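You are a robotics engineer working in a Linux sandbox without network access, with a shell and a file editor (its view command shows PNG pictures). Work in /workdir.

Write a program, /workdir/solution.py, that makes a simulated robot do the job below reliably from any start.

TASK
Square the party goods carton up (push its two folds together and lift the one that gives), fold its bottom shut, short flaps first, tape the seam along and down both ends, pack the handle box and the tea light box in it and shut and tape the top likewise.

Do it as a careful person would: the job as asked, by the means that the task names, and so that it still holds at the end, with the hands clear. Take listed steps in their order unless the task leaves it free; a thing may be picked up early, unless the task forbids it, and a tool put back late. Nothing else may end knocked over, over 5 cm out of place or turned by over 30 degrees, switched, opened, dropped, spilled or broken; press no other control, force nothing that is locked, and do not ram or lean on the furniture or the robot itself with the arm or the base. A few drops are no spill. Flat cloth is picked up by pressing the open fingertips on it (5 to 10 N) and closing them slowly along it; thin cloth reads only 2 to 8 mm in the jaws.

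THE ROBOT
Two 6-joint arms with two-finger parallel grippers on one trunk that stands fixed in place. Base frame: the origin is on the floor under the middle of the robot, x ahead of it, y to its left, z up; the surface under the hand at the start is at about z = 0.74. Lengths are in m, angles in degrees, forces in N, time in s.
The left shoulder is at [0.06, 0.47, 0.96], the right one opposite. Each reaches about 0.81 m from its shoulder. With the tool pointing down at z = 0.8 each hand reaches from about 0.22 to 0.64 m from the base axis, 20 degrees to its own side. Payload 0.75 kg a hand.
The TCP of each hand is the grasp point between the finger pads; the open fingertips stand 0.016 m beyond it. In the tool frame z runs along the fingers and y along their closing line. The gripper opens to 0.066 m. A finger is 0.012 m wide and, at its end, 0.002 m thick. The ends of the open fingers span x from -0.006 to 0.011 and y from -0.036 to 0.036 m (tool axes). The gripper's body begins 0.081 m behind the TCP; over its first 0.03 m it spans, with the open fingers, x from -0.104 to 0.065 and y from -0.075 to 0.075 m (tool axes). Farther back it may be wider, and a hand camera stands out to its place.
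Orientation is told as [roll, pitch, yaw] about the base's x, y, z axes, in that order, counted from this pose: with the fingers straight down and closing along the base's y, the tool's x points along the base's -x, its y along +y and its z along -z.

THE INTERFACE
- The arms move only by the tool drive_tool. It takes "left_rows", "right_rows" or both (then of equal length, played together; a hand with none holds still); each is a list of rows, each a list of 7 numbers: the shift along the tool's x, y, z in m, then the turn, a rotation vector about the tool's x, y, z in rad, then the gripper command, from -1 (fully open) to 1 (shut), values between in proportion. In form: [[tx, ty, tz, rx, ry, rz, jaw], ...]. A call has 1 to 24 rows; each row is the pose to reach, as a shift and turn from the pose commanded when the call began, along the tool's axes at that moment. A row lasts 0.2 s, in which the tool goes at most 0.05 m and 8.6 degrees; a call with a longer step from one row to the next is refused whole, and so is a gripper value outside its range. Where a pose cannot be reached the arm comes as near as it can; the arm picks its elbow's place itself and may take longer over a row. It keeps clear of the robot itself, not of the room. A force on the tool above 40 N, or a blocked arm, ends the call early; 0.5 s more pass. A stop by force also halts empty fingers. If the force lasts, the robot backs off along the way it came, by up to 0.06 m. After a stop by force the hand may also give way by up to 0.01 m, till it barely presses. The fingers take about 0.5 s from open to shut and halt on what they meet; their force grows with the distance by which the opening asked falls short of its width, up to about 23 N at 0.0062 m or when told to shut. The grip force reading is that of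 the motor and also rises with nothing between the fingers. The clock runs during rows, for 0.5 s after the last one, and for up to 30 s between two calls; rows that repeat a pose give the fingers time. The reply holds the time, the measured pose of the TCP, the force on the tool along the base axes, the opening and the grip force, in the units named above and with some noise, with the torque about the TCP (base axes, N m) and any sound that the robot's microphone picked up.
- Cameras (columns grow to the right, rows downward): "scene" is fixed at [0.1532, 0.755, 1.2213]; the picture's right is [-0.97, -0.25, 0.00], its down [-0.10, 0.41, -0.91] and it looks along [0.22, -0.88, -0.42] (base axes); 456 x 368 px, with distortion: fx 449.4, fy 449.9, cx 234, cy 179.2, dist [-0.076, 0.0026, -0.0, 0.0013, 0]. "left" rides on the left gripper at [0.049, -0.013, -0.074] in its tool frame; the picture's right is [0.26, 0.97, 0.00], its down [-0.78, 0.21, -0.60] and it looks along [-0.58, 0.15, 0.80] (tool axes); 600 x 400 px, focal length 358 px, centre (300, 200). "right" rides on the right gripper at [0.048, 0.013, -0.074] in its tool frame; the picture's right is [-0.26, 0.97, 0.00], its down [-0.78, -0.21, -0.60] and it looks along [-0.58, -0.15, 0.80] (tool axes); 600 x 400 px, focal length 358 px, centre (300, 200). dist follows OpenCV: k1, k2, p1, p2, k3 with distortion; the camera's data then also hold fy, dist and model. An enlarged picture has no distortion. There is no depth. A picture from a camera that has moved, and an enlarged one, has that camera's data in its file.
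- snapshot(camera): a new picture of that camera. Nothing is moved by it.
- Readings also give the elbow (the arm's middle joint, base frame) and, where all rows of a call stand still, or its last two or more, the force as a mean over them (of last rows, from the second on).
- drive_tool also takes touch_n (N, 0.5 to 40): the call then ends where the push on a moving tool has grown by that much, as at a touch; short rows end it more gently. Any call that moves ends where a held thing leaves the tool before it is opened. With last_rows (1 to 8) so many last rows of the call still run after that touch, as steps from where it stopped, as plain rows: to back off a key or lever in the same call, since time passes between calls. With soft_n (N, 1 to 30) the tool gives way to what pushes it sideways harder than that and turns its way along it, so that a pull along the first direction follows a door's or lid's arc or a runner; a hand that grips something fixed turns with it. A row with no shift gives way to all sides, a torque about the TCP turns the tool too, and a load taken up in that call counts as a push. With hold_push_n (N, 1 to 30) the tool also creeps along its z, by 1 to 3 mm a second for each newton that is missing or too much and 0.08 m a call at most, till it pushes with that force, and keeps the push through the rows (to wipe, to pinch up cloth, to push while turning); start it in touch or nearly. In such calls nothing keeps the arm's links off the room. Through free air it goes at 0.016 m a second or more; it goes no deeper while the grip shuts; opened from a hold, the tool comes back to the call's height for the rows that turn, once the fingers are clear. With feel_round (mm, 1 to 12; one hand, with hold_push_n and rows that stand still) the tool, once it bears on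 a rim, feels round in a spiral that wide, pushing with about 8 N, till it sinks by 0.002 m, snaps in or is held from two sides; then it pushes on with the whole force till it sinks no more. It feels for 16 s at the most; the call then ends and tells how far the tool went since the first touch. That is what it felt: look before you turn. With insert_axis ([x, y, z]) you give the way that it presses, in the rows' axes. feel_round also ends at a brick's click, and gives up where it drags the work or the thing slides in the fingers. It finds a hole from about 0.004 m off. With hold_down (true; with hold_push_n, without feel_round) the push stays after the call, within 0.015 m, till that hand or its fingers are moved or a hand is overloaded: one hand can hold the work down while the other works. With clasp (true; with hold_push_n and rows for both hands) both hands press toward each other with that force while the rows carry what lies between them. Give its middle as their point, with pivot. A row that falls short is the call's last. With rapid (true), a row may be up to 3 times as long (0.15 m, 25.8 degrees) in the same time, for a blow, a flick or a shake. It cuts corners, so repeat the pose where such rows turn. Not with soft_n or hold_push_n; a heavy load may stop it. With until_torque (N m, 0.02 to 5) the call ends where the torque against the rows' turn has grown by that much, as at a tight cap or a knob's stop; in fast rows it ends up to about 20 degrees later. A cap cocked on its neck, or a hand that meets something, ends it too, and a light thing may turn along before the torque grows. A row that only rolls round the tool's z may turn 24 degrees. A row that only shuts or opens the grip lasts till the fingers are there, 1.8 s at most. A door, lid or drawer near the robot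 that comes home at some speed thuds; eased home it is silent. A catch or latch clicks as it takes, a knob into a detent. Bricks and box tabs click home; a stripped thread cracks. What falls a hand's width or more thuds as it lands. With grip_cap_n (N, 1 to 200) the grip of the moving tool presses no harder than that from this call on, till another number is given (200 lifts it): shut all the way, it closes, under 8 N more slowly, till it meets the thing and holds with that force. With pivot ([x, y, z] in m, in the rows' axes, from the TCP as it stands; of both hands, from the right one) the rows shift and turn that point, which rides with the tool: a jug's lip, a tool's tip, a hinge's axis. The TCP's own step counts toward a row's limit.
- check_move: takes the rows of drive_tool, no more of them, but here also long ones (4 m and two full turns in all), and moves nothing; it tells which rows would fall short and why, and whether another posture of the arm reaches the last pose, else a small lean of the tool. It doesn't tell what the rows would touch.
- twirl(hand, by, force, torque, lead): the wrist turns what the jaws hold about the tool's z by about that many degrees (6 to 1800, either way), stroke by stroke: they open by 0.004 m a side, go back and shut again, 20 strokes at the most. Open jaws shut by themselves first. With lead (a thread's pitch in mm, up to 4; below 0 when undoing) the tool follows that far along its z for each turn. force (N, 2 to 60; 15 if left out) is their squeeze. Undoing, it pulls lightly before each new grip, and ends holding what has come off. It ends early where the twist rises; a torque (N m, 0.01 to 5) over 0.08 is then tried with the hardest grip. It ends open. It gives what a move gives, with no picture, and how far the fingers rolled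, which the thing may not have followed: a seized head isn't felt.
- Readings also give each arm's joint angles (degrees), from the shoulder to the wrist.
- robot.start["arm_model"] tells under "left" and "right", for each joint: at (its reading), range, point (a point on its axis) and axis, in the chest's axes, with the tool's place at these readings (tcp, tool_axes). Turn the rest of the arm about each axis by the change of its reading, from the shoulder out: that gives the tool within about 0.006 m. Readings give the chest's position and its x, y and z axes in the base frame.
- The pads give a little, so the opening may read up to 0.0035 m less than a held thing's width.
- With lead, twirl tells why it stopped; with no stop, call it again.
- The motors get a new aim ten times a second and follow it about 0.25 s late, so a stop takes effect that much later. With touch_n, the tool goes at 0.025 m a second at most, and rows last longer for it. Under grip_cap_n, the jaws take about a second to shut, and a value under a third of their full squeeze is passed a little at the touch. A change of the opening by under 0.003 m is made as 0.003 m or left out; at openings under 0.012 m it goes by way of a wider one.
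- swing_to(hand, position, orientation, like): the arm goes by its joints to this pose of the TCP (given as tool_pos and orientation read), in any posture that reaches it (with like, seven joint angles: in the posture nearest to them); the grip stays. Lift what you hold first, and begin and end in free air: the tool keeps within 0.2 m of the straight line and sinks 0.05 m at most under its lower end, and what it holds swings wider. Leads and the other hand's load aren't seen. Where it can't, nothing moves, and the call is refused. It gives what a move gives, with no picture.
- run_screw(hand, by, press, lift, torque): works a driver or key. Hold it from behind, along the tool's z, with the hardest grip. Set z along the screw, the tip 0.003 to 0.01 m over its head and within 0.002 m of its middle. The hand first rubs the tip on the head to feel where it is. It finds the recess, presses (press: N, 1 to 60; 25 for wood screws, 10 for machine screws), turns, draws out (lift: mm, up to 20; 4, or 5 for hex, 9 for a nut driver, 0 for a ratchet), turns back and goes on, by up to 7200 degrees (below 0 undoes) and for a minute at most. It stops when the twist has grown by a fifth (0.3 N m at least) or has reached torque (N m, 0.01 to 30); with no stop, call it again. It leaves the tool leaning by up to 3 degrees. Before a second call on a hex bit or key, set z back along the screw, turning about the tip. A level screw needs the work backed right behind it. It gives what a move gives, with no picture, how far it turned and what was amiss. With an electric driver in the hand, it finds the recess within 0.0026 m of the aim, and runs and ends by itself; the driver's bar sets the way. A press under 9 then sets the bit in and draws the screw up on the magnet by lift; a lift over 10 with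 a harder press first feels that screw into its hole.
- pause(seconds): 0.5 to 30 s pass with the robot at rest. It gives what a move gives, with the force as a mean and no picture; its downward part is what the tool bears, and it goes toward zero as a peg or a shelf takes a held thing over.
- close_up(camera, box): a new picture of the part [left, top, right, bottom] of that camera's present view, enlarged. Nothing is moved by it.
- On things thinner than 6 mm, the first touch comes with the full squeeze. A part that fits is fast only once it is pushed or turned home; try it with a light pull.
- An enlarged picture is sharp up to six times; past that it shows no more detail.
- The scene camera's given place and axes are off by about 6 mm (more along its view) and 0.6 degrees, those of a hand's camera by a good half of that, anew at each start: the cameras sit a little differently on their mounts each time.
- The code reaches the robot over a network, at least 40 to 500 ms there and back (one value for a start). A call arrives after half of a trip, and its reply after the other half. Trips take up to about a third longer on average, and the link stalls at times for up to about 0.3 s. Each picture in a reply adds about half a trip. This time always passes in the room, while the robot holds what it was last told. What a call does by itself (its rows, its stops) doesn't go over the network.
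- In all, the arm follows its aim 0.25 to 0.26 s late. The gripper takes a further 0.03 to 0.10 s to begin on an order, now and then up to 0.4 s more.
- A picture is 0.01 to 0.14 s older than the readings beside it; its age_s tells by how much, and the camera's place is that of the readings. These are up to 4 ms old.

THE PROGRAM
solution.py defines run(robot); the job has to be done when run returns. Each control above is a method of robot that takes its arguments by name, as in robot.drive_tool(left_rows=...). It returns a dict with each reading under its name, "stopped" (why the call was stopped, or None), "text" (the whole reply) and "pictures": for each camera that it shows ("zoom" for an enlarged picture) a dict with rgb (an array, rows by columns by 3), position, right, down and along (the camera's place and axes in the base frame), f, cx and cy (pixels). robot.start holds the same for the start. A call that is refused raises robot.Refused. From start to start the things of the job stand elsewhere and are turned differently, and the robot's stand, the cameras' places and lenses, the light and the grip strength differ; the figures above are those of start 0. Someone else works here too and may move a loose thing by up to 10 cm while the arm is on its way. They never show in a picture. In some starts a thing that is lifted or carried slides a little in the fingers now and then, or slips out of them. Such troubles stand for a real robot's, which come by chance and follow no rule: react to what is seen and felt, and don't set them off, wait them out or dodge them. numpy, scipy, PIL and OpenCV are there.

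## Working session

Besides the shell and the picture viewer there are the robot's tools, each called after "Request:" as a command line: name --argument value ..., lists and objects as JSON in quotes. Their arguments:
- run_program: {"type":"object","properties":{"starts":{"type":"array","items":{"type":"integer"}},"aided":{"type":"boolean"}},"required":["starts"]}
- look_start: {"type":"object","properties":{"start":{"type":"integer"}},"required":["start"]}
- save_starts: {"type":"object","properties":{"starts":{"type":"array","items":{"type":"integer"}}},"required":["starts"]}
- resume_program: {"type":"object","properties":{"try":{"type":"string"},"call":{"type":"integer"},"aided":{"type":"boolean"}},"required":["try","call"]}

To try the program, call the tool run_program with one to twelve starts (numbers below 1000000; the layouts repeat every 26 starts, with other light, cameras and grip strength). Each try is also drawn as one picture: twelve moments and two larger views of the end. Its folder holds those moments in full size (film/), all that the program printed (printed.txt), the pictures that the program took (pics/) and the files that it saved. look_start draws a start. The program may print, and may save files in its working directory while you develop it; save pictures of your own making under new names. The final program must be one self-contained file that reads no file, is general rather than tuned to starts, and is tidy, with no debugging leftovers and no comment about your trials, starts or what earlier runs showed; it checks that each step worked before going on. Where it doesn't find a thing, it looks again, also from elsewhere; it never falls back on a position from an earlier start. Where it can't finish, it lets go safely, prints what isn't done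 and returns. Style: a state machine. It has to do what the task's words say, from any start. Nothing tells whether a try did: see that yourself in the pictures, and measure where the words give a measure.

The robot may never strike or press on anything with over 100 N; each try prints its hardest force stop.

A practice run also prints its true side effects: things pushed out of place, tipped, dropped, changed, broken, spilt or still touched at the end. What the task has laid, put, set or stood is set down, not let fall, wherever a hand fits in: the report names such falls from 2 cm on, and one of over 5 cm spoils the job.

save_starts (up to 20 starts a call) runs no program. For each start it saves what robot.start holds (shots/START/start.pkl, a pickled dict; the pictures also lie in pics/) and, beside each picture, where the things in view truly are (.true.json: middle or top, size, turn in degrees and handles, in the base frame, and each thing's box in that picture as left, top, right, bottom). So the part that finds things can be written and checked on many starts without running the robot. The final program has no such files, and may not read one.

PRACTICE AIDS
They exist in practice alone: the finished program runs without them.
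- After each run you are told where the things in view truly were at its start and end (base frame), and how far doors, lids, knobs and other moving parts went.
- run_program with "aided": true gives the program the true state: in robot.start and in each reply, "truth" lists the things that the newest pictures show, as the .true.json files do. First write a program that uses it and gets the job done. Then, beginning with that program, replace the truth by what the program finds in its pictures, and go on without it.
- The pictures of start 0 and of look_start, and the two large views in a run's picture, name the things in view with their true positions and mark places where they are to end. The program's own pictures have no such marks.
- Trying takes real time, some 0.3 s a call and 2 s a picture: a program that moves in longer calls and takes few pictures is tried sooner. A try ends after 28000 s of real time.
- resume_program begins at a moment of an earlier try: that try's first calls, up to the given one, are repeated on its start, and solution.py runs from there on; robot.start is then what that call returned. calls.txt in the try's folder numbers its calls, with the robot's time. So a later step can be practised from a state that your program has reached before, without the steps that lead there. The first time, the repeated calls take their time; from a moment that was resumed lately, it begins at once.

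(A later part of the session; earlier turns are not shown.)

```bash
cd /workdir && wc -l src/*.py && cat src/e_gun.py
```

```text
   376 src/a_base.py
   539 src/b_eyes.py
   349 src/c_hands.py
   158 src/d_boxes.py
   306 src/e_gun.py
   359 src/f_job.py
   180 src/z_dev.py
    26 src/zz_exp.py
  2293 total


# ---------------------------------------------------------------------------- handling the tape gun

GUN_NOSE = 0.235
ROLLER_IN_HAND = vec(0.088, 0.036, 0.21)
NEAR_LEAN = 57
LOOSE_GRIP, LIGHT_GRIP = 5, 10


def holds_gun(arms):
    return 0.018 < arms.width("right") < 0.03


def check_gun(arms):
    if not holds_gun(arms):
        raise Dropped("the tape gun is not in the hand")


class GunWork:
    """The moves that the right hand makes with the tape gun."""

    def __init__(self, arms, eyes):
        self.arms, self.eyes = arms, eyes
        self.lying = None

    @staticmethod
    def on_arc(gun, angle, rise=0.0, jaw=SHUT):
        """The hand at the handle while the gun is tipped up by angle about its nose, and turned if the wrist needs it."""
        handle = gun.point(*GUN_GRIP)
        yaw = max(gun.yaw, azimuth_of(handle - SHOULDER["right"]) + 9)
        along = GUN_NOSE * (1 - cosd(angle)) - GUN_GRIP[2] * sind(angle)
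        z = GUN_NOSE * sind(angle) + GUN_GRIP[2] * cosd(angle)
        return Pose(Place(*handle[:2], yaw).point(along, 0, TABLE + z + rise), leaning(yaw + 180, angle / 3, 180), jaw)

    def grip_handle(self, gun):
        """Grips the lying gun's handle lightly; returns where the gun lies and the correction of the hand's aim."""
        arms = self.arms
        arms.swing(right=self.on_arc(gun, 0, 0.16, OPEN))
        for _ in range(3):
            arms.move(right=self.on_arc(gun, 0, 0.09, OPEN))
            trim = arms.settle(right=self.on_arc(gun, 0, 0.09, OPEN))["right"]
            before, gun = gun, self.eyes.gun_below(gun)
            if before.distance(gun) < 0.015:
                break
        arms.move(right=[shifted(self.on_arc(gun, 0, rise, OPEN), trim) for rise in (0.05, 0.002)], step=0.015)
        arms.grip("right", SHUT, hold=6, grip_cap_n=LOOSE_GRIP)
        self.lying = gun
        check_gun(arms)
        return gun, trim

    def take(self, gun):
        """Lifts the handle, so that the gun swings down in the loose grip, and then the whole gun."""
        arms = self.arms
        gun, trim = self.grip_handle(gun)
        arms.move(right=[shifted(self.on_arc(gun, angle, 0.006), trim) for angle in range(5, 51, 5)], step=0.015, hold=0)
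        arms.grip("right", SHUT, grip_cap_n=200)
        arms.move(right=shifted(self.on_arc(gun, 60, 0.07), vec(-0.03, 0, 0)), step=0.02, turn=4)
        check_gun(arms)
        return gun

    def put_back(self, gun, roller):
        """Sets the gun's nose on the table and lowers the handle; roller tells how far the gun hangs out of the hand."""
        arms, steep = self.arms, 58
        slide = np.clip(math.hypot(roller[0], roller[2]) - (GUN_ROLLER - GUN_GRIP)[0], -0.03, 0.03)
        gun = Place(*gun.point(-slide)[:2], gun.yaw)
        arms.move(right=shifted(self.on_arc(gun, steep, 0.07), vec(-0.03, 0, 0)), step=0.025, turn=5)
        check_gun(arms)
        arms.move(right=self.on_arc(gun, steep, 0.0), step=0.015, hold=0)
        arms.move(right=[self.on_arc(gun, angle, 0.002) for angle in np.linspace(steep, 0, 10)[1:-1]]
                  + [self.on_arc(gun, 0, -0.002)], step=0.015, hold=2, grip_cap_n=LIGHT_GRIP)
        self.let_go(gun)

    def let_go(self, gun):
        self.arms.grip("right", OPEN, grip_cap_n=200)
        self.arms.move(right=self.on_arc(gun, 0, 0.14, OPEN), step=0.025)

    def lay_down(self):
        """Lays the gun, if it is in the hand, where it was just taken."""
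        if holds_gun(self.arms):
            self.put_back(self.lying, ROLLER_IN_HAND)

    def slide(self, gun, goal):
        """Slides the lying gun to goal by its handle."""
        gun, trim = self.grip_handle(gun)
        self.arms.grip("right", SHUT, grip_cap_n=200)
        self.arms.move(right=[shifted(self.on_arc(gun.toward(goal, share), 0, 0.002), trim)
                              for share in np.linspace(0, 1, 6)], step=0.012, turn=4)
        self.let_go(goal)

    def carry_out(self):
        """Takes the gun toward the carton and lets it swing plumb under the skewed hand."""
        self.arms.move(right=CARRY, step=0.025, turn=5)
        self.arms.swing(right=SKEWED, step=0.025, turn=6)
        self.arms.grip("right", SHUT, hold=4, grip_cap_n=LIGHT_GRIP)
        self.arms.grip("right", SHUT, grip_cap_n=200)

    def carry_back(self):
        self.arms.move(right=SKEWED, step=0.025, turn=5)
        self.arms.swing(right=CARRY, step=0.025, turn=6)


CARRY = Pose(vec(0.31, -0.50, 1.14), leaning(180, 10, 180), SHUT)
SKEWED = Pose(vec(0.33, -0.36, 1.21), leaning(167, 20, -90) @ rot_y(-32), SHUT)


class Taping:
    """One run of the held gun up the far wall, along the seam and down the near wall.

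    A stage is the roller's aim along the seam, its height over the top, and the lean of the gun toward the near end.
    The tape is heard to rip off its roll as it sticks, some three times on the way over a wall.
    """

    def __init__(self, arms, eyes, carton, end, rips):
        self.arms, self.eyes, self.carton, self.end, self.rips = arms, eyes, carton, end, rips
        self.roller, self.trim, self.drift = ROLLER_IN_HAND, np.zeros(3), np.zeros(2)
        self.along = self.first = self.depth = self.edge = 0.0
        self.part, self.misses = "far", 0

    def pose(self, along, z, lean):
        """The hand's pose that has the gun hanging in the seam's plane at a stage."""
        skew = math.degrees(math.atan2(self.roller[0], self.roller[2]))
        offset = math.degrees(math.asin(unit(self.roller)[1]))
        for more in range(16):
            axes = leaning(self.carton.yaw, lean + offset + more, -90) @ rot_y(-skew)
            pose = Pose(self.carton.point(*(vec(along, 0, TOP[self.end] + z) + self.trim)) - axes @ self.roller, axes, SHUT)
            if stretch("right", pose) < 0.596:
                break
        return pose

    def read(self):
        """Where the arm's readings put the roller, in the carton's frame."""
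        hand = self.arms.pose("right")
        return self.carton.local(hand.p + hand.R @ self.roller - TOP[self.end] * UP)

    def where(self):
        return self.read()[:2] + self.drift

    def go(self, along, z, lean):
        """Goes to a stage and returns the torque that pries the gun up."""
        self.arms.move(right=self.pose(along, z, lean), step=0.01)
        self.rips[self.part] += "rip" in self.arms.listen()
        check_gun(self.arms)
        return self.arms.torque("right") @ heading(self.carton.yaw + 90)

    def line_up(self):
        """Brings the roller over the far end of the seam and measures where it is in the hand."""
        arms, hover = self.arms, vec(-0.165, 0, 0.032)
        arms.move(right=self.pose(-0.15, 0.06, 25), step=0.025, turn=5)
        for swing in (0, 12, -12, 0, 24, -24):
            arms.move(right=self.pose(hover[0], hover[2], 15), step=0.015, hold=2)
            check_gun(arms)
            hand, lag, before = arms.pose("right"), hover + self.trim - self.read(), self.roller
            try:
                seen = self.eyes.roller(self.carton, self.end, self.roller)
            except Unseen:
                self.roller, self.trim = rot_y(swing) @ ROLLER_IN_HAND, 0.01 * UP
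                continue
            self.roller, self.trim = (seen - hand.p) @ hand.R, lag * (0.5, 1, 0.5)
            if np.linalg.norm(self.roller - before) < 0.012:
                return
        raise Trouble("the roller is not found over the seam")

    def watch(self, find):
        """Learns from the left hand's picture how far the roller has drifted from the readings."""
        try:
            seen = find(self.carton, self.end, self.where()[0])
        except Unseen:
            self.misses += 1
            if self.misses > 2:
                raise
            return
        self.drift, self.misses = self.drift + np.clip(seen - self.where(), (-0.012, -0.03), (0.012, 0.03)), 0
        if abs(self.drift[1]) > 0.05:
            raise Trouble("the gun has slipped in the hand")

    def wall(self, part, roll):
        """Rolls over a wall, and again to either side till the tape was heard to stick there."""
        self.part = part
        for shift in (0, 0.011, -0.011, 0.022, -0.022):
            roll(shift)
            if self.rips[part] >= 3 or (self.rips[part] == 2 and shift < 0):
                break

    def up_far_wall(self, shift):
        """Rolls up the wall and on till the roller is felt to pass its edge, which tells the top's height.

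        Down the wall the gun has to hang plumb, or its plate is in the way. The wrist has play, so the
        roller only presses once the hand aims well into the carton, and then the arm gives sideways.
        """
        wall = -HALF_LENGTH - ROLLER_RADIUS

        def on_wall(carton, end, along):
            return vec(along, self.eyes.roller_ahead(carton, end, wall)[1])

        self.go(wall - 0.03, 0.025, 11)
        self.go(wall - 0.02, -0.054, 3)
        self.watch(self.eyes.roller_ahead)
        free, self.along = self.trim[1] + shift - self.where()[1], wall + 0.034
        self.trim[1] = free - 0.013
        for z, lean in ((-0.054, -5), (-0.038, -3), (-0.022, 0), (-0.009, 3)):
            for _ in range(4):
                torque = self.go(self.along, z, lean)
                self.watch(on_wall)
                off = self.where()[1] - shift
                self.trim[1] -= np.clip(0.8 * off, -0.012, 0.012)
                self.along = min(self.along + np.clip(0.012 * (0.95 - torque), -0.008, 0.008), wall + 0.08)
                if torque > 0.55 and abs(off) < 0.008:
                    break
        for z in np.arange(0.001, 0.045, 0.007):
            if self.go(self.along, z, 6 + 200 * z) < 0.1 and self.along - self.read()[0] < 0.012:
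                self.trim[1:] = free - shift, self.trim[2] + self.read()[2] - ROLLER_RADIUS - 0.002
                return
        raise Trouble("the roller does not pass the far wall's edge")

    def over_far_edge(self):
        """Tapes the first of the seam, as far as the left hand leaves room."""
        self.part, self.depth = "top", 0.004
        self.first = self.along = min(self.along - 0.012, -0.103)
        self.go(self.along, ROLLER_RADIUS + 0.006, 12)
        self.watch(self.eyes.roller_ahead)
        self.set_down(self.along)
        self.roll_till(lambda: self.along > self.first + 0.06, self.eyes.roller_ahead)
        self.drift[0] = -0.018

    def on_top(self):
        lean = float(np.interp(self.along, (-0.08, -0.04, 0.1), (17, 19, NEAR_LEAN)))
        return self.along, ROLLER_RADIUS - 0.02 - 0.0008 * (lean - 19) - self.depth, lean

    def set_down(self, along):
        """Lifts the roller, which does not shift sideways while it presses, and sets it down on the seam."""
        self.along, off = along, self.where()[1]
        lean = self.on_top()[2]
        self.go(along, ROLLER_RADIUS + 0.008, lean)
        self.trim[1] -= off
        self.go(along, ROLLER_RADIUS + 0.006, lean)
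        self.go(along + 0.012, ROLLER_RADIUS - 0.008, lean)
        self.along += 0.028

    def roll_till(self, arrived, find=None):
        """Rolls along the top, with the torque showing a firm press and the roller on the seam."""
        for _ in range(24):
            stage = self.on_top()
            torque = self.go(*stage)
            self.depth += np.clip(0.012 * (0.6 + 0.004 * stage[2] - torque), -0.006, 0.006)
            self.depth = float(np.clip(self.depth, -0.004, 0.03))
            if find:
                self.watch(find)
            lag, _, lift = self.read() - vec(self.along, 0, stage[1])
            if lag < -0.036 or (torque > 0.45 and lift < 0.008 and self.along < -0.05):
                self.first += 0.012
                self.set_down(max(self.first, self.along - 0.03))
            elif abs(self.where()[1]) > 0.01:
                self.set_down(max(self.first, self.along - 0.05))
            else:
                self.trim[1] -= 0.5 * self.where()[1]
                if torque > 0.25 and arrived():
                    return
                self.along += 0.017 * (torque > 0.25)
        raise Trouble("the roller does not get along the seam")

    def roll_to(self, goal, find=None):
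        self.along += 0.017
        self.roll_till(lambda: self.where()[0] > goal, find)

    def off_near_edge(self):
        """Rolls on till the gun drops off the near edge."""
        self.edge = 0.03
        for _ in range(10):
            self.along += 0.008
            if self.go(*self.on_top()) < -0.1:
                return
        raise Trouble("the roller does not come to the carton's near edge")

    def meets_near_wall(self, shift):
        """Moves in gently, so that the carton stays; tells whether the roller met the wall or passed over its edge."""
        self.go(self.along, self.edge, NEAR_LEAN)
        self.trim[1] -= self.where()[1] - 0.008 - shift
        for along in self.along - np.arange(0.012, 0.095, 0.007):
            torque = self.go(along, self.edge, NEAR_LEAN)
            if self.read()[0] - along > 0.015 or torque > 0:
                return torque < 0
        return False

    def down_near_wall(self, shift):
        """Feels for the wall's edge from above, since the gun may hang low in the wrist's play, and rolls down."""
        while not self.meets_near_wall(shift):
            self.edge -= 0.012
            if self.edge < -0.045:
                raise Trouble("the roller does not meet the near wall")
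        wall = self.read()[0]
        for z in np.maximum(self.edge - 0.012 * np.arange(7), -0.075):
            self.go(max(self.read()[0], wall - 0.014) - 0.026, z, NEAR_LEAN)
        self.go(self.along, z, NEAR_LEAN)

    def cut(self):
        """Draws the gun away till the tape breaks on its blade."""
        self.go(0.19, 0.07, 46)
        self.arms.move(right=self.pose(0.05, 0.1, 36), step=0.025, turn=5)

    def withdraw(self):
        """Takes the gun off the carton from wherever it is."""
        hand, (along, _, z) = self.arms.pose("right", SHUT), self.read()
        aside = shifted(hand, (z < 0.01) * math.copysign(0.03, along) * heading(self.carton.yaw))
        path = [drawn_in("right", pose) for pose in (aside, shifted(aside, max(0, 0.07 - z) * UP))]
        self.arms.move(right=[pose for pose in path if posture("right", pose) is not None] + [SKEWED], step=0.015, turn=5)
```

```bash
cd /workdir && cat src/a_base.py
```

```text
"""Erects the party goods carton, tapes its bottom, packs the two boxes and tapes its top.

The job is a state machine (see Job): each state looks, acts, checks its result and names the
next state. Lengths are in m, angles in degrees, forces in N, all in the robot's base frame.
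"""
import contextlib
import copy
import itertools
import math
from collections import Counter, namedtuple

import cv2
import numpy as np
from scipy import ndimage
from scipy.spatial.transform import Rotation

TABLE = 0.74
HANDS = ("left", "right")
SIDE = {"left": 1.0, "right": -1.0}

# The carton: outer half sizes, wall height, flap length, and the flat blank about its front wall.
HALF_LENGTH, HALF_WIDTH, WALL, FLAP, BOARD = 0.1235, 0.0885, 0.121, 0.085, 0.0035
FOLDS = {"left": 0.12, "right": -0.29}
RIM_INVERTED = TABLE + FLAP + WALL
RIM_UPRIGHT = TABLE + 2 * BOARD + WALL
RIM = {"bottom": RIM_INVERTED, "top": RIM_UPRIGHT}
TOP = {end: rim + BOARD for end, rim in RIM.items()}
BOX_SIZES = {"handle box": (0.15, 0.055, 0.038), "tea light box": (0.125, 0.045, 0.036)}
BOX_COLOURS = {"handle box": "purple", "tea light box": "orange"}

# The tape gun as it lies, from the middle of its roll and the table: where it is gripped, and its roller.
GUN_GRIP, GUN_ROLLER = np.array([-0.118, -0.0265, 0.029]), np.array([0.105, -0.06, 0.029])
ROLLER_RADIUS, ROLLER_END, TAPE_WIDTH = 0.012, 0.027, 0.048


class Trouble(Exception):
    """A step did not work out."""


class Unseen(Trouble):
    """A thing is not in the pictures where it was looked for."""


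class Dropped(Trouble):
    """What the hand held has left it."""


# ---------------------------------------------------------------------------- geometry

def vec(*values):
    return np.array(values, float)


UP = vec(0, 0, 1)


def sind(angle):
    return math.sin(math.radians(angle))


def cosd(angle):
    return math.cos(math.radians(angle))


def wrap(angle, period=360):
    return (angle + period / 2) % period - period / 2


def unit(v):
    return np.asarray(v, float) / np.linalg.norm(v)


def heading(azimuth):
    return vec(cosd(azimuth), sind(azimuth), 0)


def azimuth_of(v):
    return math.degrees(math.atan2(v[1], v[0]))


def rot_x(angle):
    c, s = cosd(angle), sind(angle)
    return np.array([[1, 0, 0], [0, c, -s], [0, s, c]])


def rot_y(angle):
    c, s = cosd(angle), sind(angle)
    return np.array([[c, 0, s], [0, 1, 0], [-s, 0, c]])


def rot_z(angle):
    c, s = cosd(angle), sind(angle)
    return np.array([[c, -s, 0], [s, c, 0], [0, 0, 1]])


def rotvec(matrix):
    return Rotation.from_matrix(matrix).as_rotvec()


def turned(vector):
    return Rotation.from_rotvec(vector).as_matrix()


class Place(namedtuple("Place", "x y yaw")):
    """Where a thing stands on the table."""

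    def point(self, along=0.0, across=0.0, z=0.0):
        return vec(self.x, self.y, 0) + rot_z(self.yaw) @ vec(along, across, z)

    def local(self, point):
        return (point - self.point()) @ rot_z(self.yaw)

    def distance(self, other):
        return math.hypot(self.x - other.x, self.y - other.y)

    def toward(self, other, share):
        return Place(*(a + (b - a) * share for a, b in zip(self, other)))

    def corners(self, length, width):
        return np.array([self.point(a * length / 2, b * width / 2)
                         for a, b in ((1, 1), (-1, 1), (-1, -1), (1, -1))])


# ---------------------------------------------------------------------------- the arms

Pose = namedtuple("Pose", "p R jaw")
OPEN, SHUT = -1.0, 1.0
TIP = vec(0.003, 0, 0.016)
TOOL_DOWN = np.diag([-1.0, 1.0, -1.0])
SHOULDER = {"left": vec(0.06, 0.47, 0.96), "right": vec(0.06, -0.47, 0.96)}
UPPER_ARM, FOREARM, HAND = math.hypot(0.3, 0.06), 0.3, 0.1997
ELBOW_OFFSET = math.degrees(math.atan2(0.06, 0.3))
WRIST_TO_TOOL = np.array([[0, 0, 1.0], [0, 1, 0], [-1, 0, 0]])
JOINT_LOW, JOINT_HIGH = vec(-175, -104, 2, -175, -105, -175), vec(175, 70, 178, 175, 126, 175)
STIFFNESS = vec(85, 240, 350, 140, 600, 20)


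def jaw_for(width):
    return float(np.clip(1 - 2 * width / 0.066, OPEN, SHUT))


def leaning(azimuth, tilt, roll=0):
    """Tool axes with the wrist leaning by tilt toward azimuth and the closing line level.

    With roll 0 the hand's camera is on the lower side, with roll 180 on the upper side.
    """
    return rot_z(azimuth + 180) @ rot_y(-tilt) @ TOOL_DOWN @ rot_z(roll)


def tip_at(point, axes, jaw):
    return Pose(point - axes @ TIP, axes, jaw)


def shifted(pose, shift):
    return pose._replace(p=pose.p + shift)


RESTING = {hand: Pose(vec(0.30, 0.30 * SIDE[hand], 1.20), leaning(100 * SIDE[hand], 18), OPEN) for hand in HANDS}


def forward(hand, q):
    """The tool's place and axes at the joint angles q."""
    side = -SIDE[hand]
    base = rot_z(side * q[0])
    forearm = base @ rot_y(q[1] + q[2] - 90)
    wrist = SHOULDER[hand] + base @ rot_y(q[1] + ELBOW_OFFSET) @ UP * UPPER_ARM + forearm[:, 0] * FOREARM
    axes = forearm @ rot_x(side * q[3]) @ rot_y(q[4]) @ rot_x(side * q[5]) @ WRIST_TO_TOOL
    return wrist + axes[:, 2] * HAND, axes


def stretch(hand, pose):
    """How far the wrist is from the shoulder."""
    return np.linalg.norm(pose.p - pose.R[:, 2] * HAND - SHOULDER[hand])


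def posture(hand, pose, margin=0.0):
    """The joint angles for a pose, with the wrist bent forward, or None where it is out of reach."""
    side, reach = -SIDE[hand], stretch(hand, pose)
    if not 0.1 < reach < UPPER_ARM + FOREARM - 1e-4:
        return None
    wrist = pose.p - pose.R[:, 2] * HAND - SHOULDER[hand]
    at_shoulder = math.acos((UPPER_ARM ** 2 + reach ** 2 - FOREARM ** 2) / (2 * UPPER_ARM * reach))
    at_elbow = math.acos((UPPER_ARM ** 2 + FOREARM ** 2 - reach ** 2) / (2 * UPPER_ARM * FOREARM))
    swing = azimuth_of(wrist)
    lift = math.degrees(math.atan2(math.hypot(*wrist[:2]), wrist[2]) - at_shoulder) - ELBOW_OFFSET
    bend = 180 - math.degrees(at_elbow) + ELBOW_OFFSET
    m = (rot_z(swing) @ rot_y(lift + bend - 90)).T @ pose.R @ WRIST_TO_TOOL.T
    q = vec(side * swing, lift, bend, side * math.degrees(math.atan2(m[1, 0], -m[2, 0])),
            math.degrees(math.acos(np.clip(m[0, 0], -1, 1))), side * math.degrees(math.atan2(m[0, 1], m[0, 2])))
    return q if min((q - JOINT_LOW).min(), (JOINT_HIGH - q).min()) >= margin else None


def within_reach(hand, *poses):
    """Whether the arm takes all these poses with something to spare."""
    postures = [posture(hand, pose, 4) for pose in poses]
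    return (all(q is not None and q[4] > 12 for q in postures)
            and all(stretch(hand, pose) < 0.596 for pose in poses)
            and all(np.abs(a - b).max() < 120 for a, b in zip(postures, postures[1:])))


def drawn_in(hand, pose):
    """The pose, brought level toward the shoulder as far as is needed to reach it."""
    toward = unit((SHOULDER[hand] - pose.p) * (1, 1, 0))
    poses = [shifted(pose, distance * toward) for distance in np.arange(0, 0.15, 0.005)]
    return next((near for near in poses if stretch(hand, near) < 0.598), poses[-1])


def viewpoint(hand, target, azimuth, distance):
    """A pose from which the hand's camera sees target between the open fingers, as nearly as asked as may be."""
    sight = unit(vec(-0.47, 0.12 * SIDE[hand], 0.88))
    camera = vec(0.049, -0.013 * SIDE[hand], -0.074)
    for turn, nearer, tilt in itertools.product((0, -15, 15, -30, 30), (0, 0.05, 0.1),
                                                (15, 20, 25, 30, 35, 40, 45, 10, 5, 0)):
        axes = leaning((azimuth + turn) * SIDE[hand], tilt)
        pose = Pose(target - axes @ ((distance - nearer) * sight + camera), axes, OPEN)
        if pose.p[0] > 0.22 and abs(pose.p[1]) < 0.6 and pose.p[2] > 1.02 and within_reach(hand, pose):
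            return pose
    return RESTING[hand]


def pushing(hand, pose, force, point=TIP):
    """The command at which the soft joints keep the hand at pose while its point exerts force."""
    q = posture(hand, pose, -10)
    if q is None:
        raise Trouble(f"the {hand} hand cannot reach where it has to push")

    def place(angles):
        p, axes = forward(hand, angles)
        return p + axes @ point

    jacobian = np.array([place(q + 0.01 * e) - place(q) for e in np.eye(6)]) / math.radians(0.01)
    return Pose(*forward(hand, q + np.degrees(jacobian @ force / STIFFNESS)), pose.jaw)


class Arms:
    """Drives the hands through poses in the base frame and keeps the latest readings."""

    def __init__(self, robot):
        self.robot = robot
        self.readings = robot.start
        self.heard = ""
        self.command = {hand: self.pose(hand, OPEN) for hand in HANDS}

    def call(self, tool, **arguments):
        try:
            reply = getattr(self.robot, tool)(**arguments)
        except self.robot.Refused as refusal:
            raise Trouble(f"the robot refused: {refusal}") from refusal
        if "left_tool_pos" in reply:
            self.readings = reply
        self.heard += " ".join(line for line in reply["text"].splitlines() if line.startswith("heard"))
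        return reply

    def listen(self):
        """The sounds since the last time of asking."""
        heard, self.heard = self.heard, ""
        return heard

    def pose(self, hand, jaw=None):
        turn = Rotation.from_euler("xyz", self.readings[hand + "_orientation"], degrees=True)
        return Pose(vec(*self.readings[hand + "_tool_pos"]), turn.as_matrix() @ TOOL_DOWN, jaw)

    def tip(self, hand):
        pose = self.pose(hand)
        return pose.p + pose.R @ TIP

    def width(self, hand):
        return self.readings[hand + "_width"]

    def force(self, hand):
        return vec(*self.readings[hand + "_wrist_force"])

    def torque(self, hand):
        return vec(*self.readings[hand + "_ft_torque"])

    def move(self, left=None, right=None, step=0.035, turn=7.0, hold=1, **options):
        """Goes in straight lines through a pose, or a list of poses, for each hand that is given."""
        paths = {hand: path if isinstance(path, list) else [path]
                 for hand, path in zip(HANDS, (left, right)) if path is not None}
        rows = {hand: [self.command[hand]] for hand in paths}
        for index in range(max(len(path) for path in paths.values())):
            legs = {}
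            for hand, path in paths.items():
                start, goal = rows[hand][-1], path[min(index, len(path) - 1)]
                legs[hand] = start, goal, rotvec(start.R.T @ goal.R)
            count = max(max(np.linalg.norm(goal.p - start.p) / step, math.degrees(np.linalg.norm(arc)) / turn)
                        for start, goal, arc in legs.values())
            count = max(1, math.ceil(count - 1e-6))
            for hand, (start, goal, arc) in legs.items():
                rows[hand] += [Pose(start.p + (goal.p - start.p) * share, start.R @ turned(arc * share), goal.jaw)
                               for share in np.arange(1, count + 1) / count]
        rows = {hand: poses[1:] + poses[-1:] * hold for hand, poses in rows.items()}
        for hand, poses in rows.items():
            if posture(hand, poses[-1]) is None:
                raise Trouble(f"the {hand} hand cannot reach {poses[-1].p.round(3)}")
        for first in range(0, len(next(iter(rows.values()))), 24):
            self.drive({hand: poses[first:first + 24] for hand, poses in rows.items()}, options)

    def drive(self, rows, options):
        arguments = dict(options)
        for hand, poses in rows.items():
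            p, axes, _ = self.command[hand]
            arguments[hand + "_rows"] = [
                [float(v) for v in (*((pose.p - p) @ axes), *rotvec(axes.T @ pose.R), pose.jaw)] for pose in poses]
        loads = {hand: np.linalg.norm(self.force(hand)) for hand in HANDS if hand not in rows}
        reply = self.call("drive_tool", **arguments)
        for hand, load in loads.items():
            # The robot eases off a resting hand that is overloaded, and does not say so.
            if load > 30 and np.linalg.norm(self.force(hand)) < 6:
                self.command[hand] = self.pose(hand, self.command[hand].jaw)
        stop = reply["stopped"] or next((line for line in reply["text"].splitlines() if "out of reach" in line), None)
        for hand, poses in rows.items():
            self.command[hand] = self.pose(hand, poses[-1].jaw) if stop else poses[-1]
        if stop:
            raise (Dropped if "left the tool" in stop else Trouble)(stop.split(";")[0])

    def both(self, path_of, **options):
        self.move(**{hand: path_of(hand) for hand in HANDS}, **options)

    def swing(self, left=None, right=None, step=0.035, turn=7.0):
        """Goes by the joints to a pose for each hand that is given."""
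        goals = {hand: goal for hand, goal in zip(HANDS, (left, right)) if goal is not None}
        ends = {}
        for hand, goal in goals.items():
            start, end = posture(hand, self.command[hand], -10), posture(hand, goal)
            if start is None:
                start = np.delete(self.readings[hand + "_joint angles"], 2)
            if end is None:
                raise Trouble(f"the {hand} hand cannot reach {goal.p.round(3)}")
            ends[hand] = start, end
        for count in itertools.count(2):
            paths = {hand: [Pose(*forward(hand, start + (end - start) * share), goals[hand].jaw)
                            for share in np.linspace(0, 1, count + 1)] for hand, (start, end) in ends.items()}
            if all(np.linalg.norm(b.p - a.p) < step and math.degrees(np.linalg.norm(rotvec(a.R.T @ b.R))) < turn
                   for path in paths.values() for a, b in zip(path, path[1:])):
                break
        self.move(**{hand: path[1:] for hand, path in paths.items()}, step=step, turn=turn)

    def settle(self, axes=(1, 1, 1), tolerance=0.0015, **goals):
        """Corrects the commands till the hands read where they should; returns the corrections."""
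        for _ in range(4):
            errors = {hand: (goal.p - self.pose(hand).p) * axes for hand, goal in goals.items()}
            if all(np.abs(error).max() < tolerance for error in errors.values()):
                break
            self.move(**{hand: shifted(self.command[hand], np.clip(error, -0.012, 0.012))
                         for hand, error in errors.items()})
        return {hand: self.command[hand].p - goal.p for hand, goal in goals.items()}

    def grip(self, hand, jaw, hold=3, **options):
        self.move(**{hand: self.command[hand]._replace(jaw=jaw)}, hold=hold, **options)

    def retreat(self, hands=HANDS):
        """Lets go, draws the hands back along their fingers and lifts them clear of everything on the table."""
        for hand in hands:
            if self.width(hand) < 0.064 and self.width(hand) > 0.001:
                self.grip(hand, OPEN, grip_cap_n=200)
        for rise in (0.0, 0.1, 0.2, 0.3):
            goals = {}
            for hand in hands:
                pose = self.pose(hand, self.command[hand].jaw)
                back = shifted(pose, min(0.1, 1.08 - pose.p[2]) * UP if rise else -0.04 * pose.R[:, 2])
                back = drawn_in(hand, back)
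                if pose.p[2] < 1.05 and posture(hand, back) is not None:
                    goals[hand] = back
            if goals:
                self.move(**goals, step=0.02)
        self.swing(**{hand: RESTING[hand] for hand in hands})
        for hand in hands:
            self.name_pose(hand)

    def name_pose(self, hand):
        """Gives the robot the commanded pose outright, since a stop by force shifts the one that rows count from."""
        p, axes, _ = self.command[hand]
        orientation = Rotation.from_matrix(axes @ TOOL_DOWN).as_euler("xyz", degrees=True)
        self.call("swing_to", hand=hand, position=p.tolist(), orientation=orientation.tolist(),
                  like=list(self.readings[hand + "_joint angles"]))
```

```bash
cd /workdir && cat src/f_job.py
```

```text
# ---------------------------------------------------------------------------- the job

WORK = {"bottom": Place(0.395, -0.045, 90), "top": Place(0.365, -0.045, 90)}
TAPING = {"bottom": Place(0.365, -0.125, 167), "top": Place(0.39, -0.11, 167)}
TURNED_OVER = Place(0.365, -0.125, 177)
GUN_AREA, BLANK_AREA, BOX_AREA = vec(0.47, -0.61, TABLE), vec(0.40, -0.22, TABLE), vec(0.45, 0.14, TABLE)
LOOKS = ((0, 0.56, vec(0, 0, 0)), (25, 0.6, vec(-0.02, 0.05, 0)), (-25, 0.52, vec(0.04, -0.05, 0)))
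OPENINGS = (0.020, 0.0165, 0.0235)
STEPS = ("square the carton up", "fold the bottom shut", "tape the bottom", "pack the handle box",
         "pack the tea light box", "fold the top shut", "tape the top", "put the tape gun back")
MOST_VISITS, MOST_TROUBLES, MOST_PASSES = 14, 12, 4


class Job:
    """The state machine. Each state returns the name of the next one, or None at the end."""

    def __init__(self, robot):
        self.arms = Arms(robot)
        self.eyes = Eyes(self.arms)
        self.work = CartonWork(self.arms)
        self.box_work = BoxWork(self.arms, self.eyes)
        self.gun_work = GunWork(self.arms, self.eyes)
        self.taping = None
        self.end = "bottom"
        self.carton = self.gun = self.gun_home = self.blank_goal = None
        self.boxes, self.parked = {}, set()
        self.done, self.visits, self.bends = set(), Counter(), Counter()
        self.rips = {end: Counter() for end in RIM}
        self.state = self.failed = "survey"

    def run(self):
        while self.state:
            self.step()
        missing = [step for step in STEPS if step not in self.done]
        print("Not done: " + "; ".join(missing) if missing else "The carton is packed, shut and taped.")

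    def step(self):
        state = self.state
        self.visits[self.end, state] += 1
        if self.visited(state) > (MOST_TROUBLES if state == "recover" else MOST_VISITS):
            self.state = "give_up"
            return
        try:
            self.state = getattr(self, state)()
        except Trouble as trouble:
            print(f"{state}: {trouble}")
            self.failed = self.failed if state == "recover" else state
            self.state = None if state == "give_up" else "recover"

    def visited(self, state):
        return self.visits[self.end, state]

    def to_pack(self):
        return [name for name in BOX_SIZES if "pack the " + name not in self.done]

    # ------------------------------------------------------------------------ looking

    def see(self, target, find, hands=HANDS, azimuth=100):
        """Turns the hands' cameras on target and calls find; where that fails, looks from elsewhere."""
        for turn, distance, shift in LOOKS:
            self.arms.swing(**{hand: viewpoint(hand, target + shift, azimuth + turn, distance) for hand in hands})
            try:
                return find()
            except Unseen as unseen:
                last = unseen
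        raise last

    def see_gun(self):
        self.gun = self.see(self.gun.point(-0.03, z=TABLE) if self.gun else GUN_AREA, self.eyes.gun, ("right",), -125)
        return self.gun

    def see_box(self, name):
        self.boxes.update(self.see(self.boxes[name].point(z=TABLE),
                                   lambda: self.eyes.boxes([name], ("left", "scene")), ("left",)))
        return self.boxes[name]

    def see_lying(self):
        target = self.carton.point(-0.05, z=TABLE + 0.04) if self.carton else BLANK_AREA
        self.carton, opening = self.see(target, lambda: self.eyes.lying(flat=not self.visited("square_up")))
        return opening

    def see_standing(self, *stages, hands=HANDS):
        seen = self.see(self.carton.point(z=RIM[self.end] - 0.06),
                        lambda: self.eyes.standing(self.carton, self.end, stages, hands + ("scene",)), hands)
        self.carton = seen.place
        return seen

    # ------------------------------------------------------------------------ making ready

    def survey(self):
        self.gun_home = self.see_gun()
        self.blank_goal = Place(0.39, max(-0.09, self.gun.y + 0.503), 90)
        return "make_room"

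    def make_room(self):
        """Moves each box that lies in the way, or where it cannot be taken for packing, to the left."""
        self.boxes = self.see(BOX_AREA, lambda: self.eyes.boxes(BOX_SIZES))
        for name in sorted(self.boxes, key=lambda name: self.boxes[name].x):
            room = self.outline(name)[:, 1].min() - self.blank_goal.y
            least, doubt = (0.235, 0) if name in self.parked else (0.26, DOUBT)
            if room < least or not packing_grasp(name, self.boxes[name], doubt):
                self.park(name)
                return "make_room"
        return "place_blank"

    def outline(self, name):
        return self.boxes[name].corners(*BOX_SIZES[name][:2])

    def park(self, name):
        place, others = self.boxes[name], [self.outline(other) for other in self.to_pack() if other != name]
        slots = [Place(x, self.blank_goal.y + y, 0) for y in (0.305, 0.345, 0.385)
                 for x in (0.365, 0.55, 0.34, 0.58, 0.61, 0.46)]
        slots = [slot._replace(yaw=turn) for slot in slots for turn in (0, 180) if packing_grasp(name, slot, DOUBT)
                 and all(gap_between(slot.corners(*BOX_SIZES[name][:2]), other) > 0.03 for other in others)]
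        for doubt, grasp in itertools.product((DOUBT, 0), ANY_GRASP):
            level = grasp._replace(roll=0, skew=0)
            if can_grasp(name, place, grasp, doubt):
                for slot in (slot for slot in slots if can_grasp(name, slot, level)):
                    print("park", name, place, grasp, slot)
                    self.box_work.pick(name, place, grasp)
                    self.box_work.put(slot, level)
                    self.boxes[name] = slot
                    self.parked.add(name)
                    return
        raise Trouble(f"the {name} cannot be moved out of the way")

    def place_blank(self):
        """Slides the flat carton to where both hands reach its folds."""
        goal = self.blank_goal
        if self.see_lying() > 45:
            return "stand_up"
        if self.carton.distance(goal) < 0.02 and abs(self.carton.yaw - goal.yaw) < 7:
            return "square_up"
        if self.work.drag(self.carton, goal, {"left": 0.07, "right": -0.2}):
            self.carton = goal
            return "place_blank"
        nearer = Place(min(self.carton.x, goal.x), goal.y, self.carton.yaw)
        if self.work.drag(self.carton, nearer, {"right": BLANK_MIDDLE}):
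            self.carton = nearer
            return "place_blank"
        raise Trouble("the flat carton is out of reach")

    # ------------------------------------------------------------------------ shaping the carton

    def square_up(self):
        self.work.raise_fold(self.carton, OPENINGS[(self.visited("square_up") - 1) % len(OPENINGS)])
        return "stand_up"

    def stand_up(self):
        """Rolls the opened carton off its side, so that it stands with its bottom up."""
        opening = self.see_lying()
        if opening < 45:
            return "place_blank"
        self.done.add("square the carton up")
        middle = Place(*self.carton.point(-HALF_WIDTH * cosd(opening))[:2], self.carton.yaw)
        self.work.roll(middle, WORK["bottom"], STAND_UP)
        self.carton = WORK["bottom"]
        return "check_standing"

    def check_standing(self):
        stands = self.see(self.carton.point(z=TABLE + 0.1), lambda: self.eyes.stands(self.carton))
        return "break_short_flaps" if stands else "stand_up"

    def break_creases(self, flaps, goal):
        """Bends a pair of flaps in and notes whether they were felt to give."""
        fresh = not self.bends[self.end, flaps.wall] and self.visits[self.end, "missed"] < 2
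        self.visits[self.end, "missed"] += fresh
        gave = self.work.break_creases(flaps, self.carton, goal, RIM[self.end], fresh)
        self.visits[self.end, "missed"] = 0
        self.bends[self.end, flaps.wall] += 2 if gave else 1
        self.carton = goal

    def broken(self, flaps, angle):
        """Whether flaps that are seen to lean in by angle are past their first resistance."""
        return self.bends[self.end, flaps.wall] >= (2 if angle > 10 else 4)

    def break_short_flaps(self):
        """Gets the carton square, to where both hands work on it, and its short flaps past their first resistance."""
        seen = self.see_standing(UPRIGHT, *[BROKEN] * (self.visited("break_short_flaps") > 1))
        if self.broken(SHORT_FLAPS, seen.short_flaps[1]):
            return "crease_short_flaps"
        self.break_creases(SHORT_FLAPS, WORK[self.end])
        return "break_short_flaps"

    def crease_short_flaps(self):
        self.work.crease_short_flaps(self.carton, RIM[self.end])
        self.bends[self.end, "down"] += 1
        return "check_short_flaps"

    def check_short_flaps(self):
        """The short flaps have to be seen to stay down, or to have been felt twice against their walls."""
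        self.carton, down = self.see(self.carton.point(z=RIM[self.end] - 0.06),
                                     lambda: self.eyes.short_flaps(self.carton, self.end))
        return "turn_for_taping" if self.bends[self.end, "down"] >= (1 if down else 2) else "crease_short_flaps"

    def steer_to(self, goal, seen, within):
        """Takes the carton to goal, by a long flap while these stand up; tells whether it was there already."""
        if seen.place.distance(goal) < within and abs(seen.place.yaw - goal.yaw) < 400 * within:
            return True
        if self.bends[self.end, LONG_FLAPS.wall]:
            self.work.roll(seen.place, goal, CARRY_LEVEL[self.end])
        else:
            self.work.steer(seen.place, goal, RIM[self.end])
        self.carton = goal
        return False

    def turn_for_taping(self):
        """Turns the seam's line toward the robot and takes the long flaps past their first resistance."""
        seen = self.see_standing(CREASED, *[AJAR, SPRUNG] * (self.bends[self.end, LONG_FLAPS.wall] > 0),
                                 *[CLOSED] * bool(self.rips[self.end]))
        if not self.steer_to(TAPING[self.end], seen, 0.04 if self.rips[self.end] else 0.025):
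            return "turn_for_taping"
        if self.broken(LONG_FLAPS, min(seen.long_flaps)):
            return "fold_long_flaps"
        self.break_creases(LONG_FLAPS, TAPING[self.end])
        return "turn_for_taping"

    def fold_long_flaps(self):
        self.work.shut_long_flaps(self.carton, RIM[self.end])
        self.see_standing(CLOSED, SPRUNG, hands=("right",))
        if not self.eyes.seam_closed(self.carton, self.end):
            raise Trouble("a long flap has escaped the hand")
        self.done.add(f"fold the {self.end} shut")
        return "take_gun"

    # ------------------------------------------------------------------------ taping

    def take_gun(self):
        """The gun's home is where it was found, or where someone else has since moved it."""
        self.gun = self.gun_work.take(self.see_gun())
        if self.taping is None or ("put the tape gun back" in self.done and self.gun.distance(self.gun_home) > 0.05):
            self.gun_home = self.gun
        self.done.discard("put the tape gun back")
        self.taping = Taping(self.arms, self.eyes, self.carton, self.end, self.rips[self.end])
        self.gun_work.carry_out()
        return "tape_far_end"

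    def tape_far_end(self):
        """Tapes up the far wall and on to the seam, till the tape holds the flaps for the left hand."""
        taping = self.taping
        taping.line_up()
        taping.wall("far", taping.up_far_wall)
        taping.over_far_edge()
        if not taping.rips["top"]:
            raise Trouble("the tape has not stuck on the seam")
        return "tape_seam"

    def tape_seam(self):
        self.work.lift_left()
        self.work.watch_from_left(self.carton, TOP[self.end])
        self.taping.watch(self.eyes.roller_on_top)
        self.taping.roll_to(0.025, self.eyes.roller_on_top)
        self.work.steady(self.carton, TOP[self.end])
        self.taping.roll_to(0.085)
        return "tape_near_end"

    def tape_near_end(self):
        self.taping.off_near_edge()
        self.taping.wall("near", self.taping.down_near_wall)
        self.taping.cut()
        self.work.lift_left()
        return "return_gun"

    def return_gun(self):
        self.gun_work.carry_back()
        self.gun_work.put_back(self.gun_home, self.taping.roller)
        self.gun = self.gun_home
        return "check_gun_home"

    def check_gun_home(self):
        gun = self.see_gun()
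        if gun.distance(self.gun_home) < 0.04 and abs(gun.yaw - self.gun_home.yaw) < 22:
            self.done.add("put the tape gun back")
        elif self.visited("check_gun_home") < MOST_PASSES + self.visited("check_tape"):
            self.gun_work.slide(gun, self.gun_home)
            return "check_gun_home"
        return "check_tape"

    def check_tape(self):
        """The flaps have to lie flat, the seam has to look taped, and the tape must have been heard on both walls."""
        rips, flat = self.rips[self.end], min(self.see_standing(CLOSED, SPRUNG).long_flaps) > 70
        print("rips", dict(rips))
        if min(rips["far"], rips["near"]) >= 2:
            self.work.watch_from_left(self.carton, TOP[self.end])
            with contextlib.suppress(Unseen):
                if self.eyes.bare_seam(self.carton, self.end) < 0.008:
                    self.done.add(f"tape the {self.end}")
                    flat = True
        if not flat:
            self.done.discard(f"fold the {self.end} shut")
        if f"tape the {self.end}" not in self.done and self.visited("check_tape") < MOST_PASSES:
            return "turn_for_taping"
        return "turn_over" if flat and self.end == "bottom" else None

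    # ------------------------------------------------------------------------ packing

    def turn_over(self):
        self.work.roll(self.see_standing(CLOSED, SPRUNG).place, TURNED_OVER, TURN_OVER)
        self.carton, self.end = TURNED_OVER, "top"
        return "turn_back"

    def turn_back(self):
        return "pack" if self.steer_to(WORK["top"], self.see_standing(UPRIGHT), 0.015) else "turn_back"

    def pack(self):
        name = self.to_pack()[0]
        carton, place = self.see_standing(UPRIGHT).place, self.see_box(name)
        grasp = packing_grasp(name, place, DOUBT) or packing_grasp(name, place)
        if not grasp:
            self.park(name)
            return "pack"
        self.box_work.pick(name, place, grasp)
        self.box_work.pack(carton, PACKING_LEAN if len(self.to_pack()) == 2 else -PACKING_LEAN)
        return "check_packed"

    def check_packed(self):
        name = self.to_pack()[0]
        self.box_work.look_into(self.carton)
        if self.eyes.packed(name, self.carton):
            self.done.add("pack the " + name)
        return "pack" if self.to_pack() else "break_short_flaps"

    # ------------------------------------------------------------------------ when something goes wrong

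    def free_hands(self):
        """Sets down what the hands hold, but for a gun that is already over the carton, and lifts them clear."""
        self.box_work.set_down()
        if self.failed == "take_gun":
            self.gun_work.lay_down()
        if self.failed not in GUN_STATES or not holds_gun(self.arms):
            self.arms.retreat(("right",) if self.failed == "take_gun" else HANDS)
        elif self.failed != "return_gun":
            self.taping.withdraw()
            self.arms.retreat(("left",))

    def recover(self):
        """Frees the hands and names the state that takes the failed one up again."""
        self.free_hands()
        if self.failed in GUN_STATES:
            return "return_gun" if holds_gun(self.arms) else "check_gun_home"
        return RESUMING.get(self.failed, self.failed)

    def give_up(self):
        self.free_hands()
        if self.failed in GUN_STATES and holds_gun(self.arms):
            self.return_gun()
        self.arms.retreat()
        return None


GUN_STATES = ("tape_far_end", "tape_seam", "tape_near_end", "return_gun")
RESUMING = {"square_up": "place_blank", "stand_up": "check_standing", "crease_short_flaps": "check_short_flaps",
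            "fold_long_flaps": "turn_for_taping", "pack": "check_packed"}


def run(robot):
    Job(robot).run()
```

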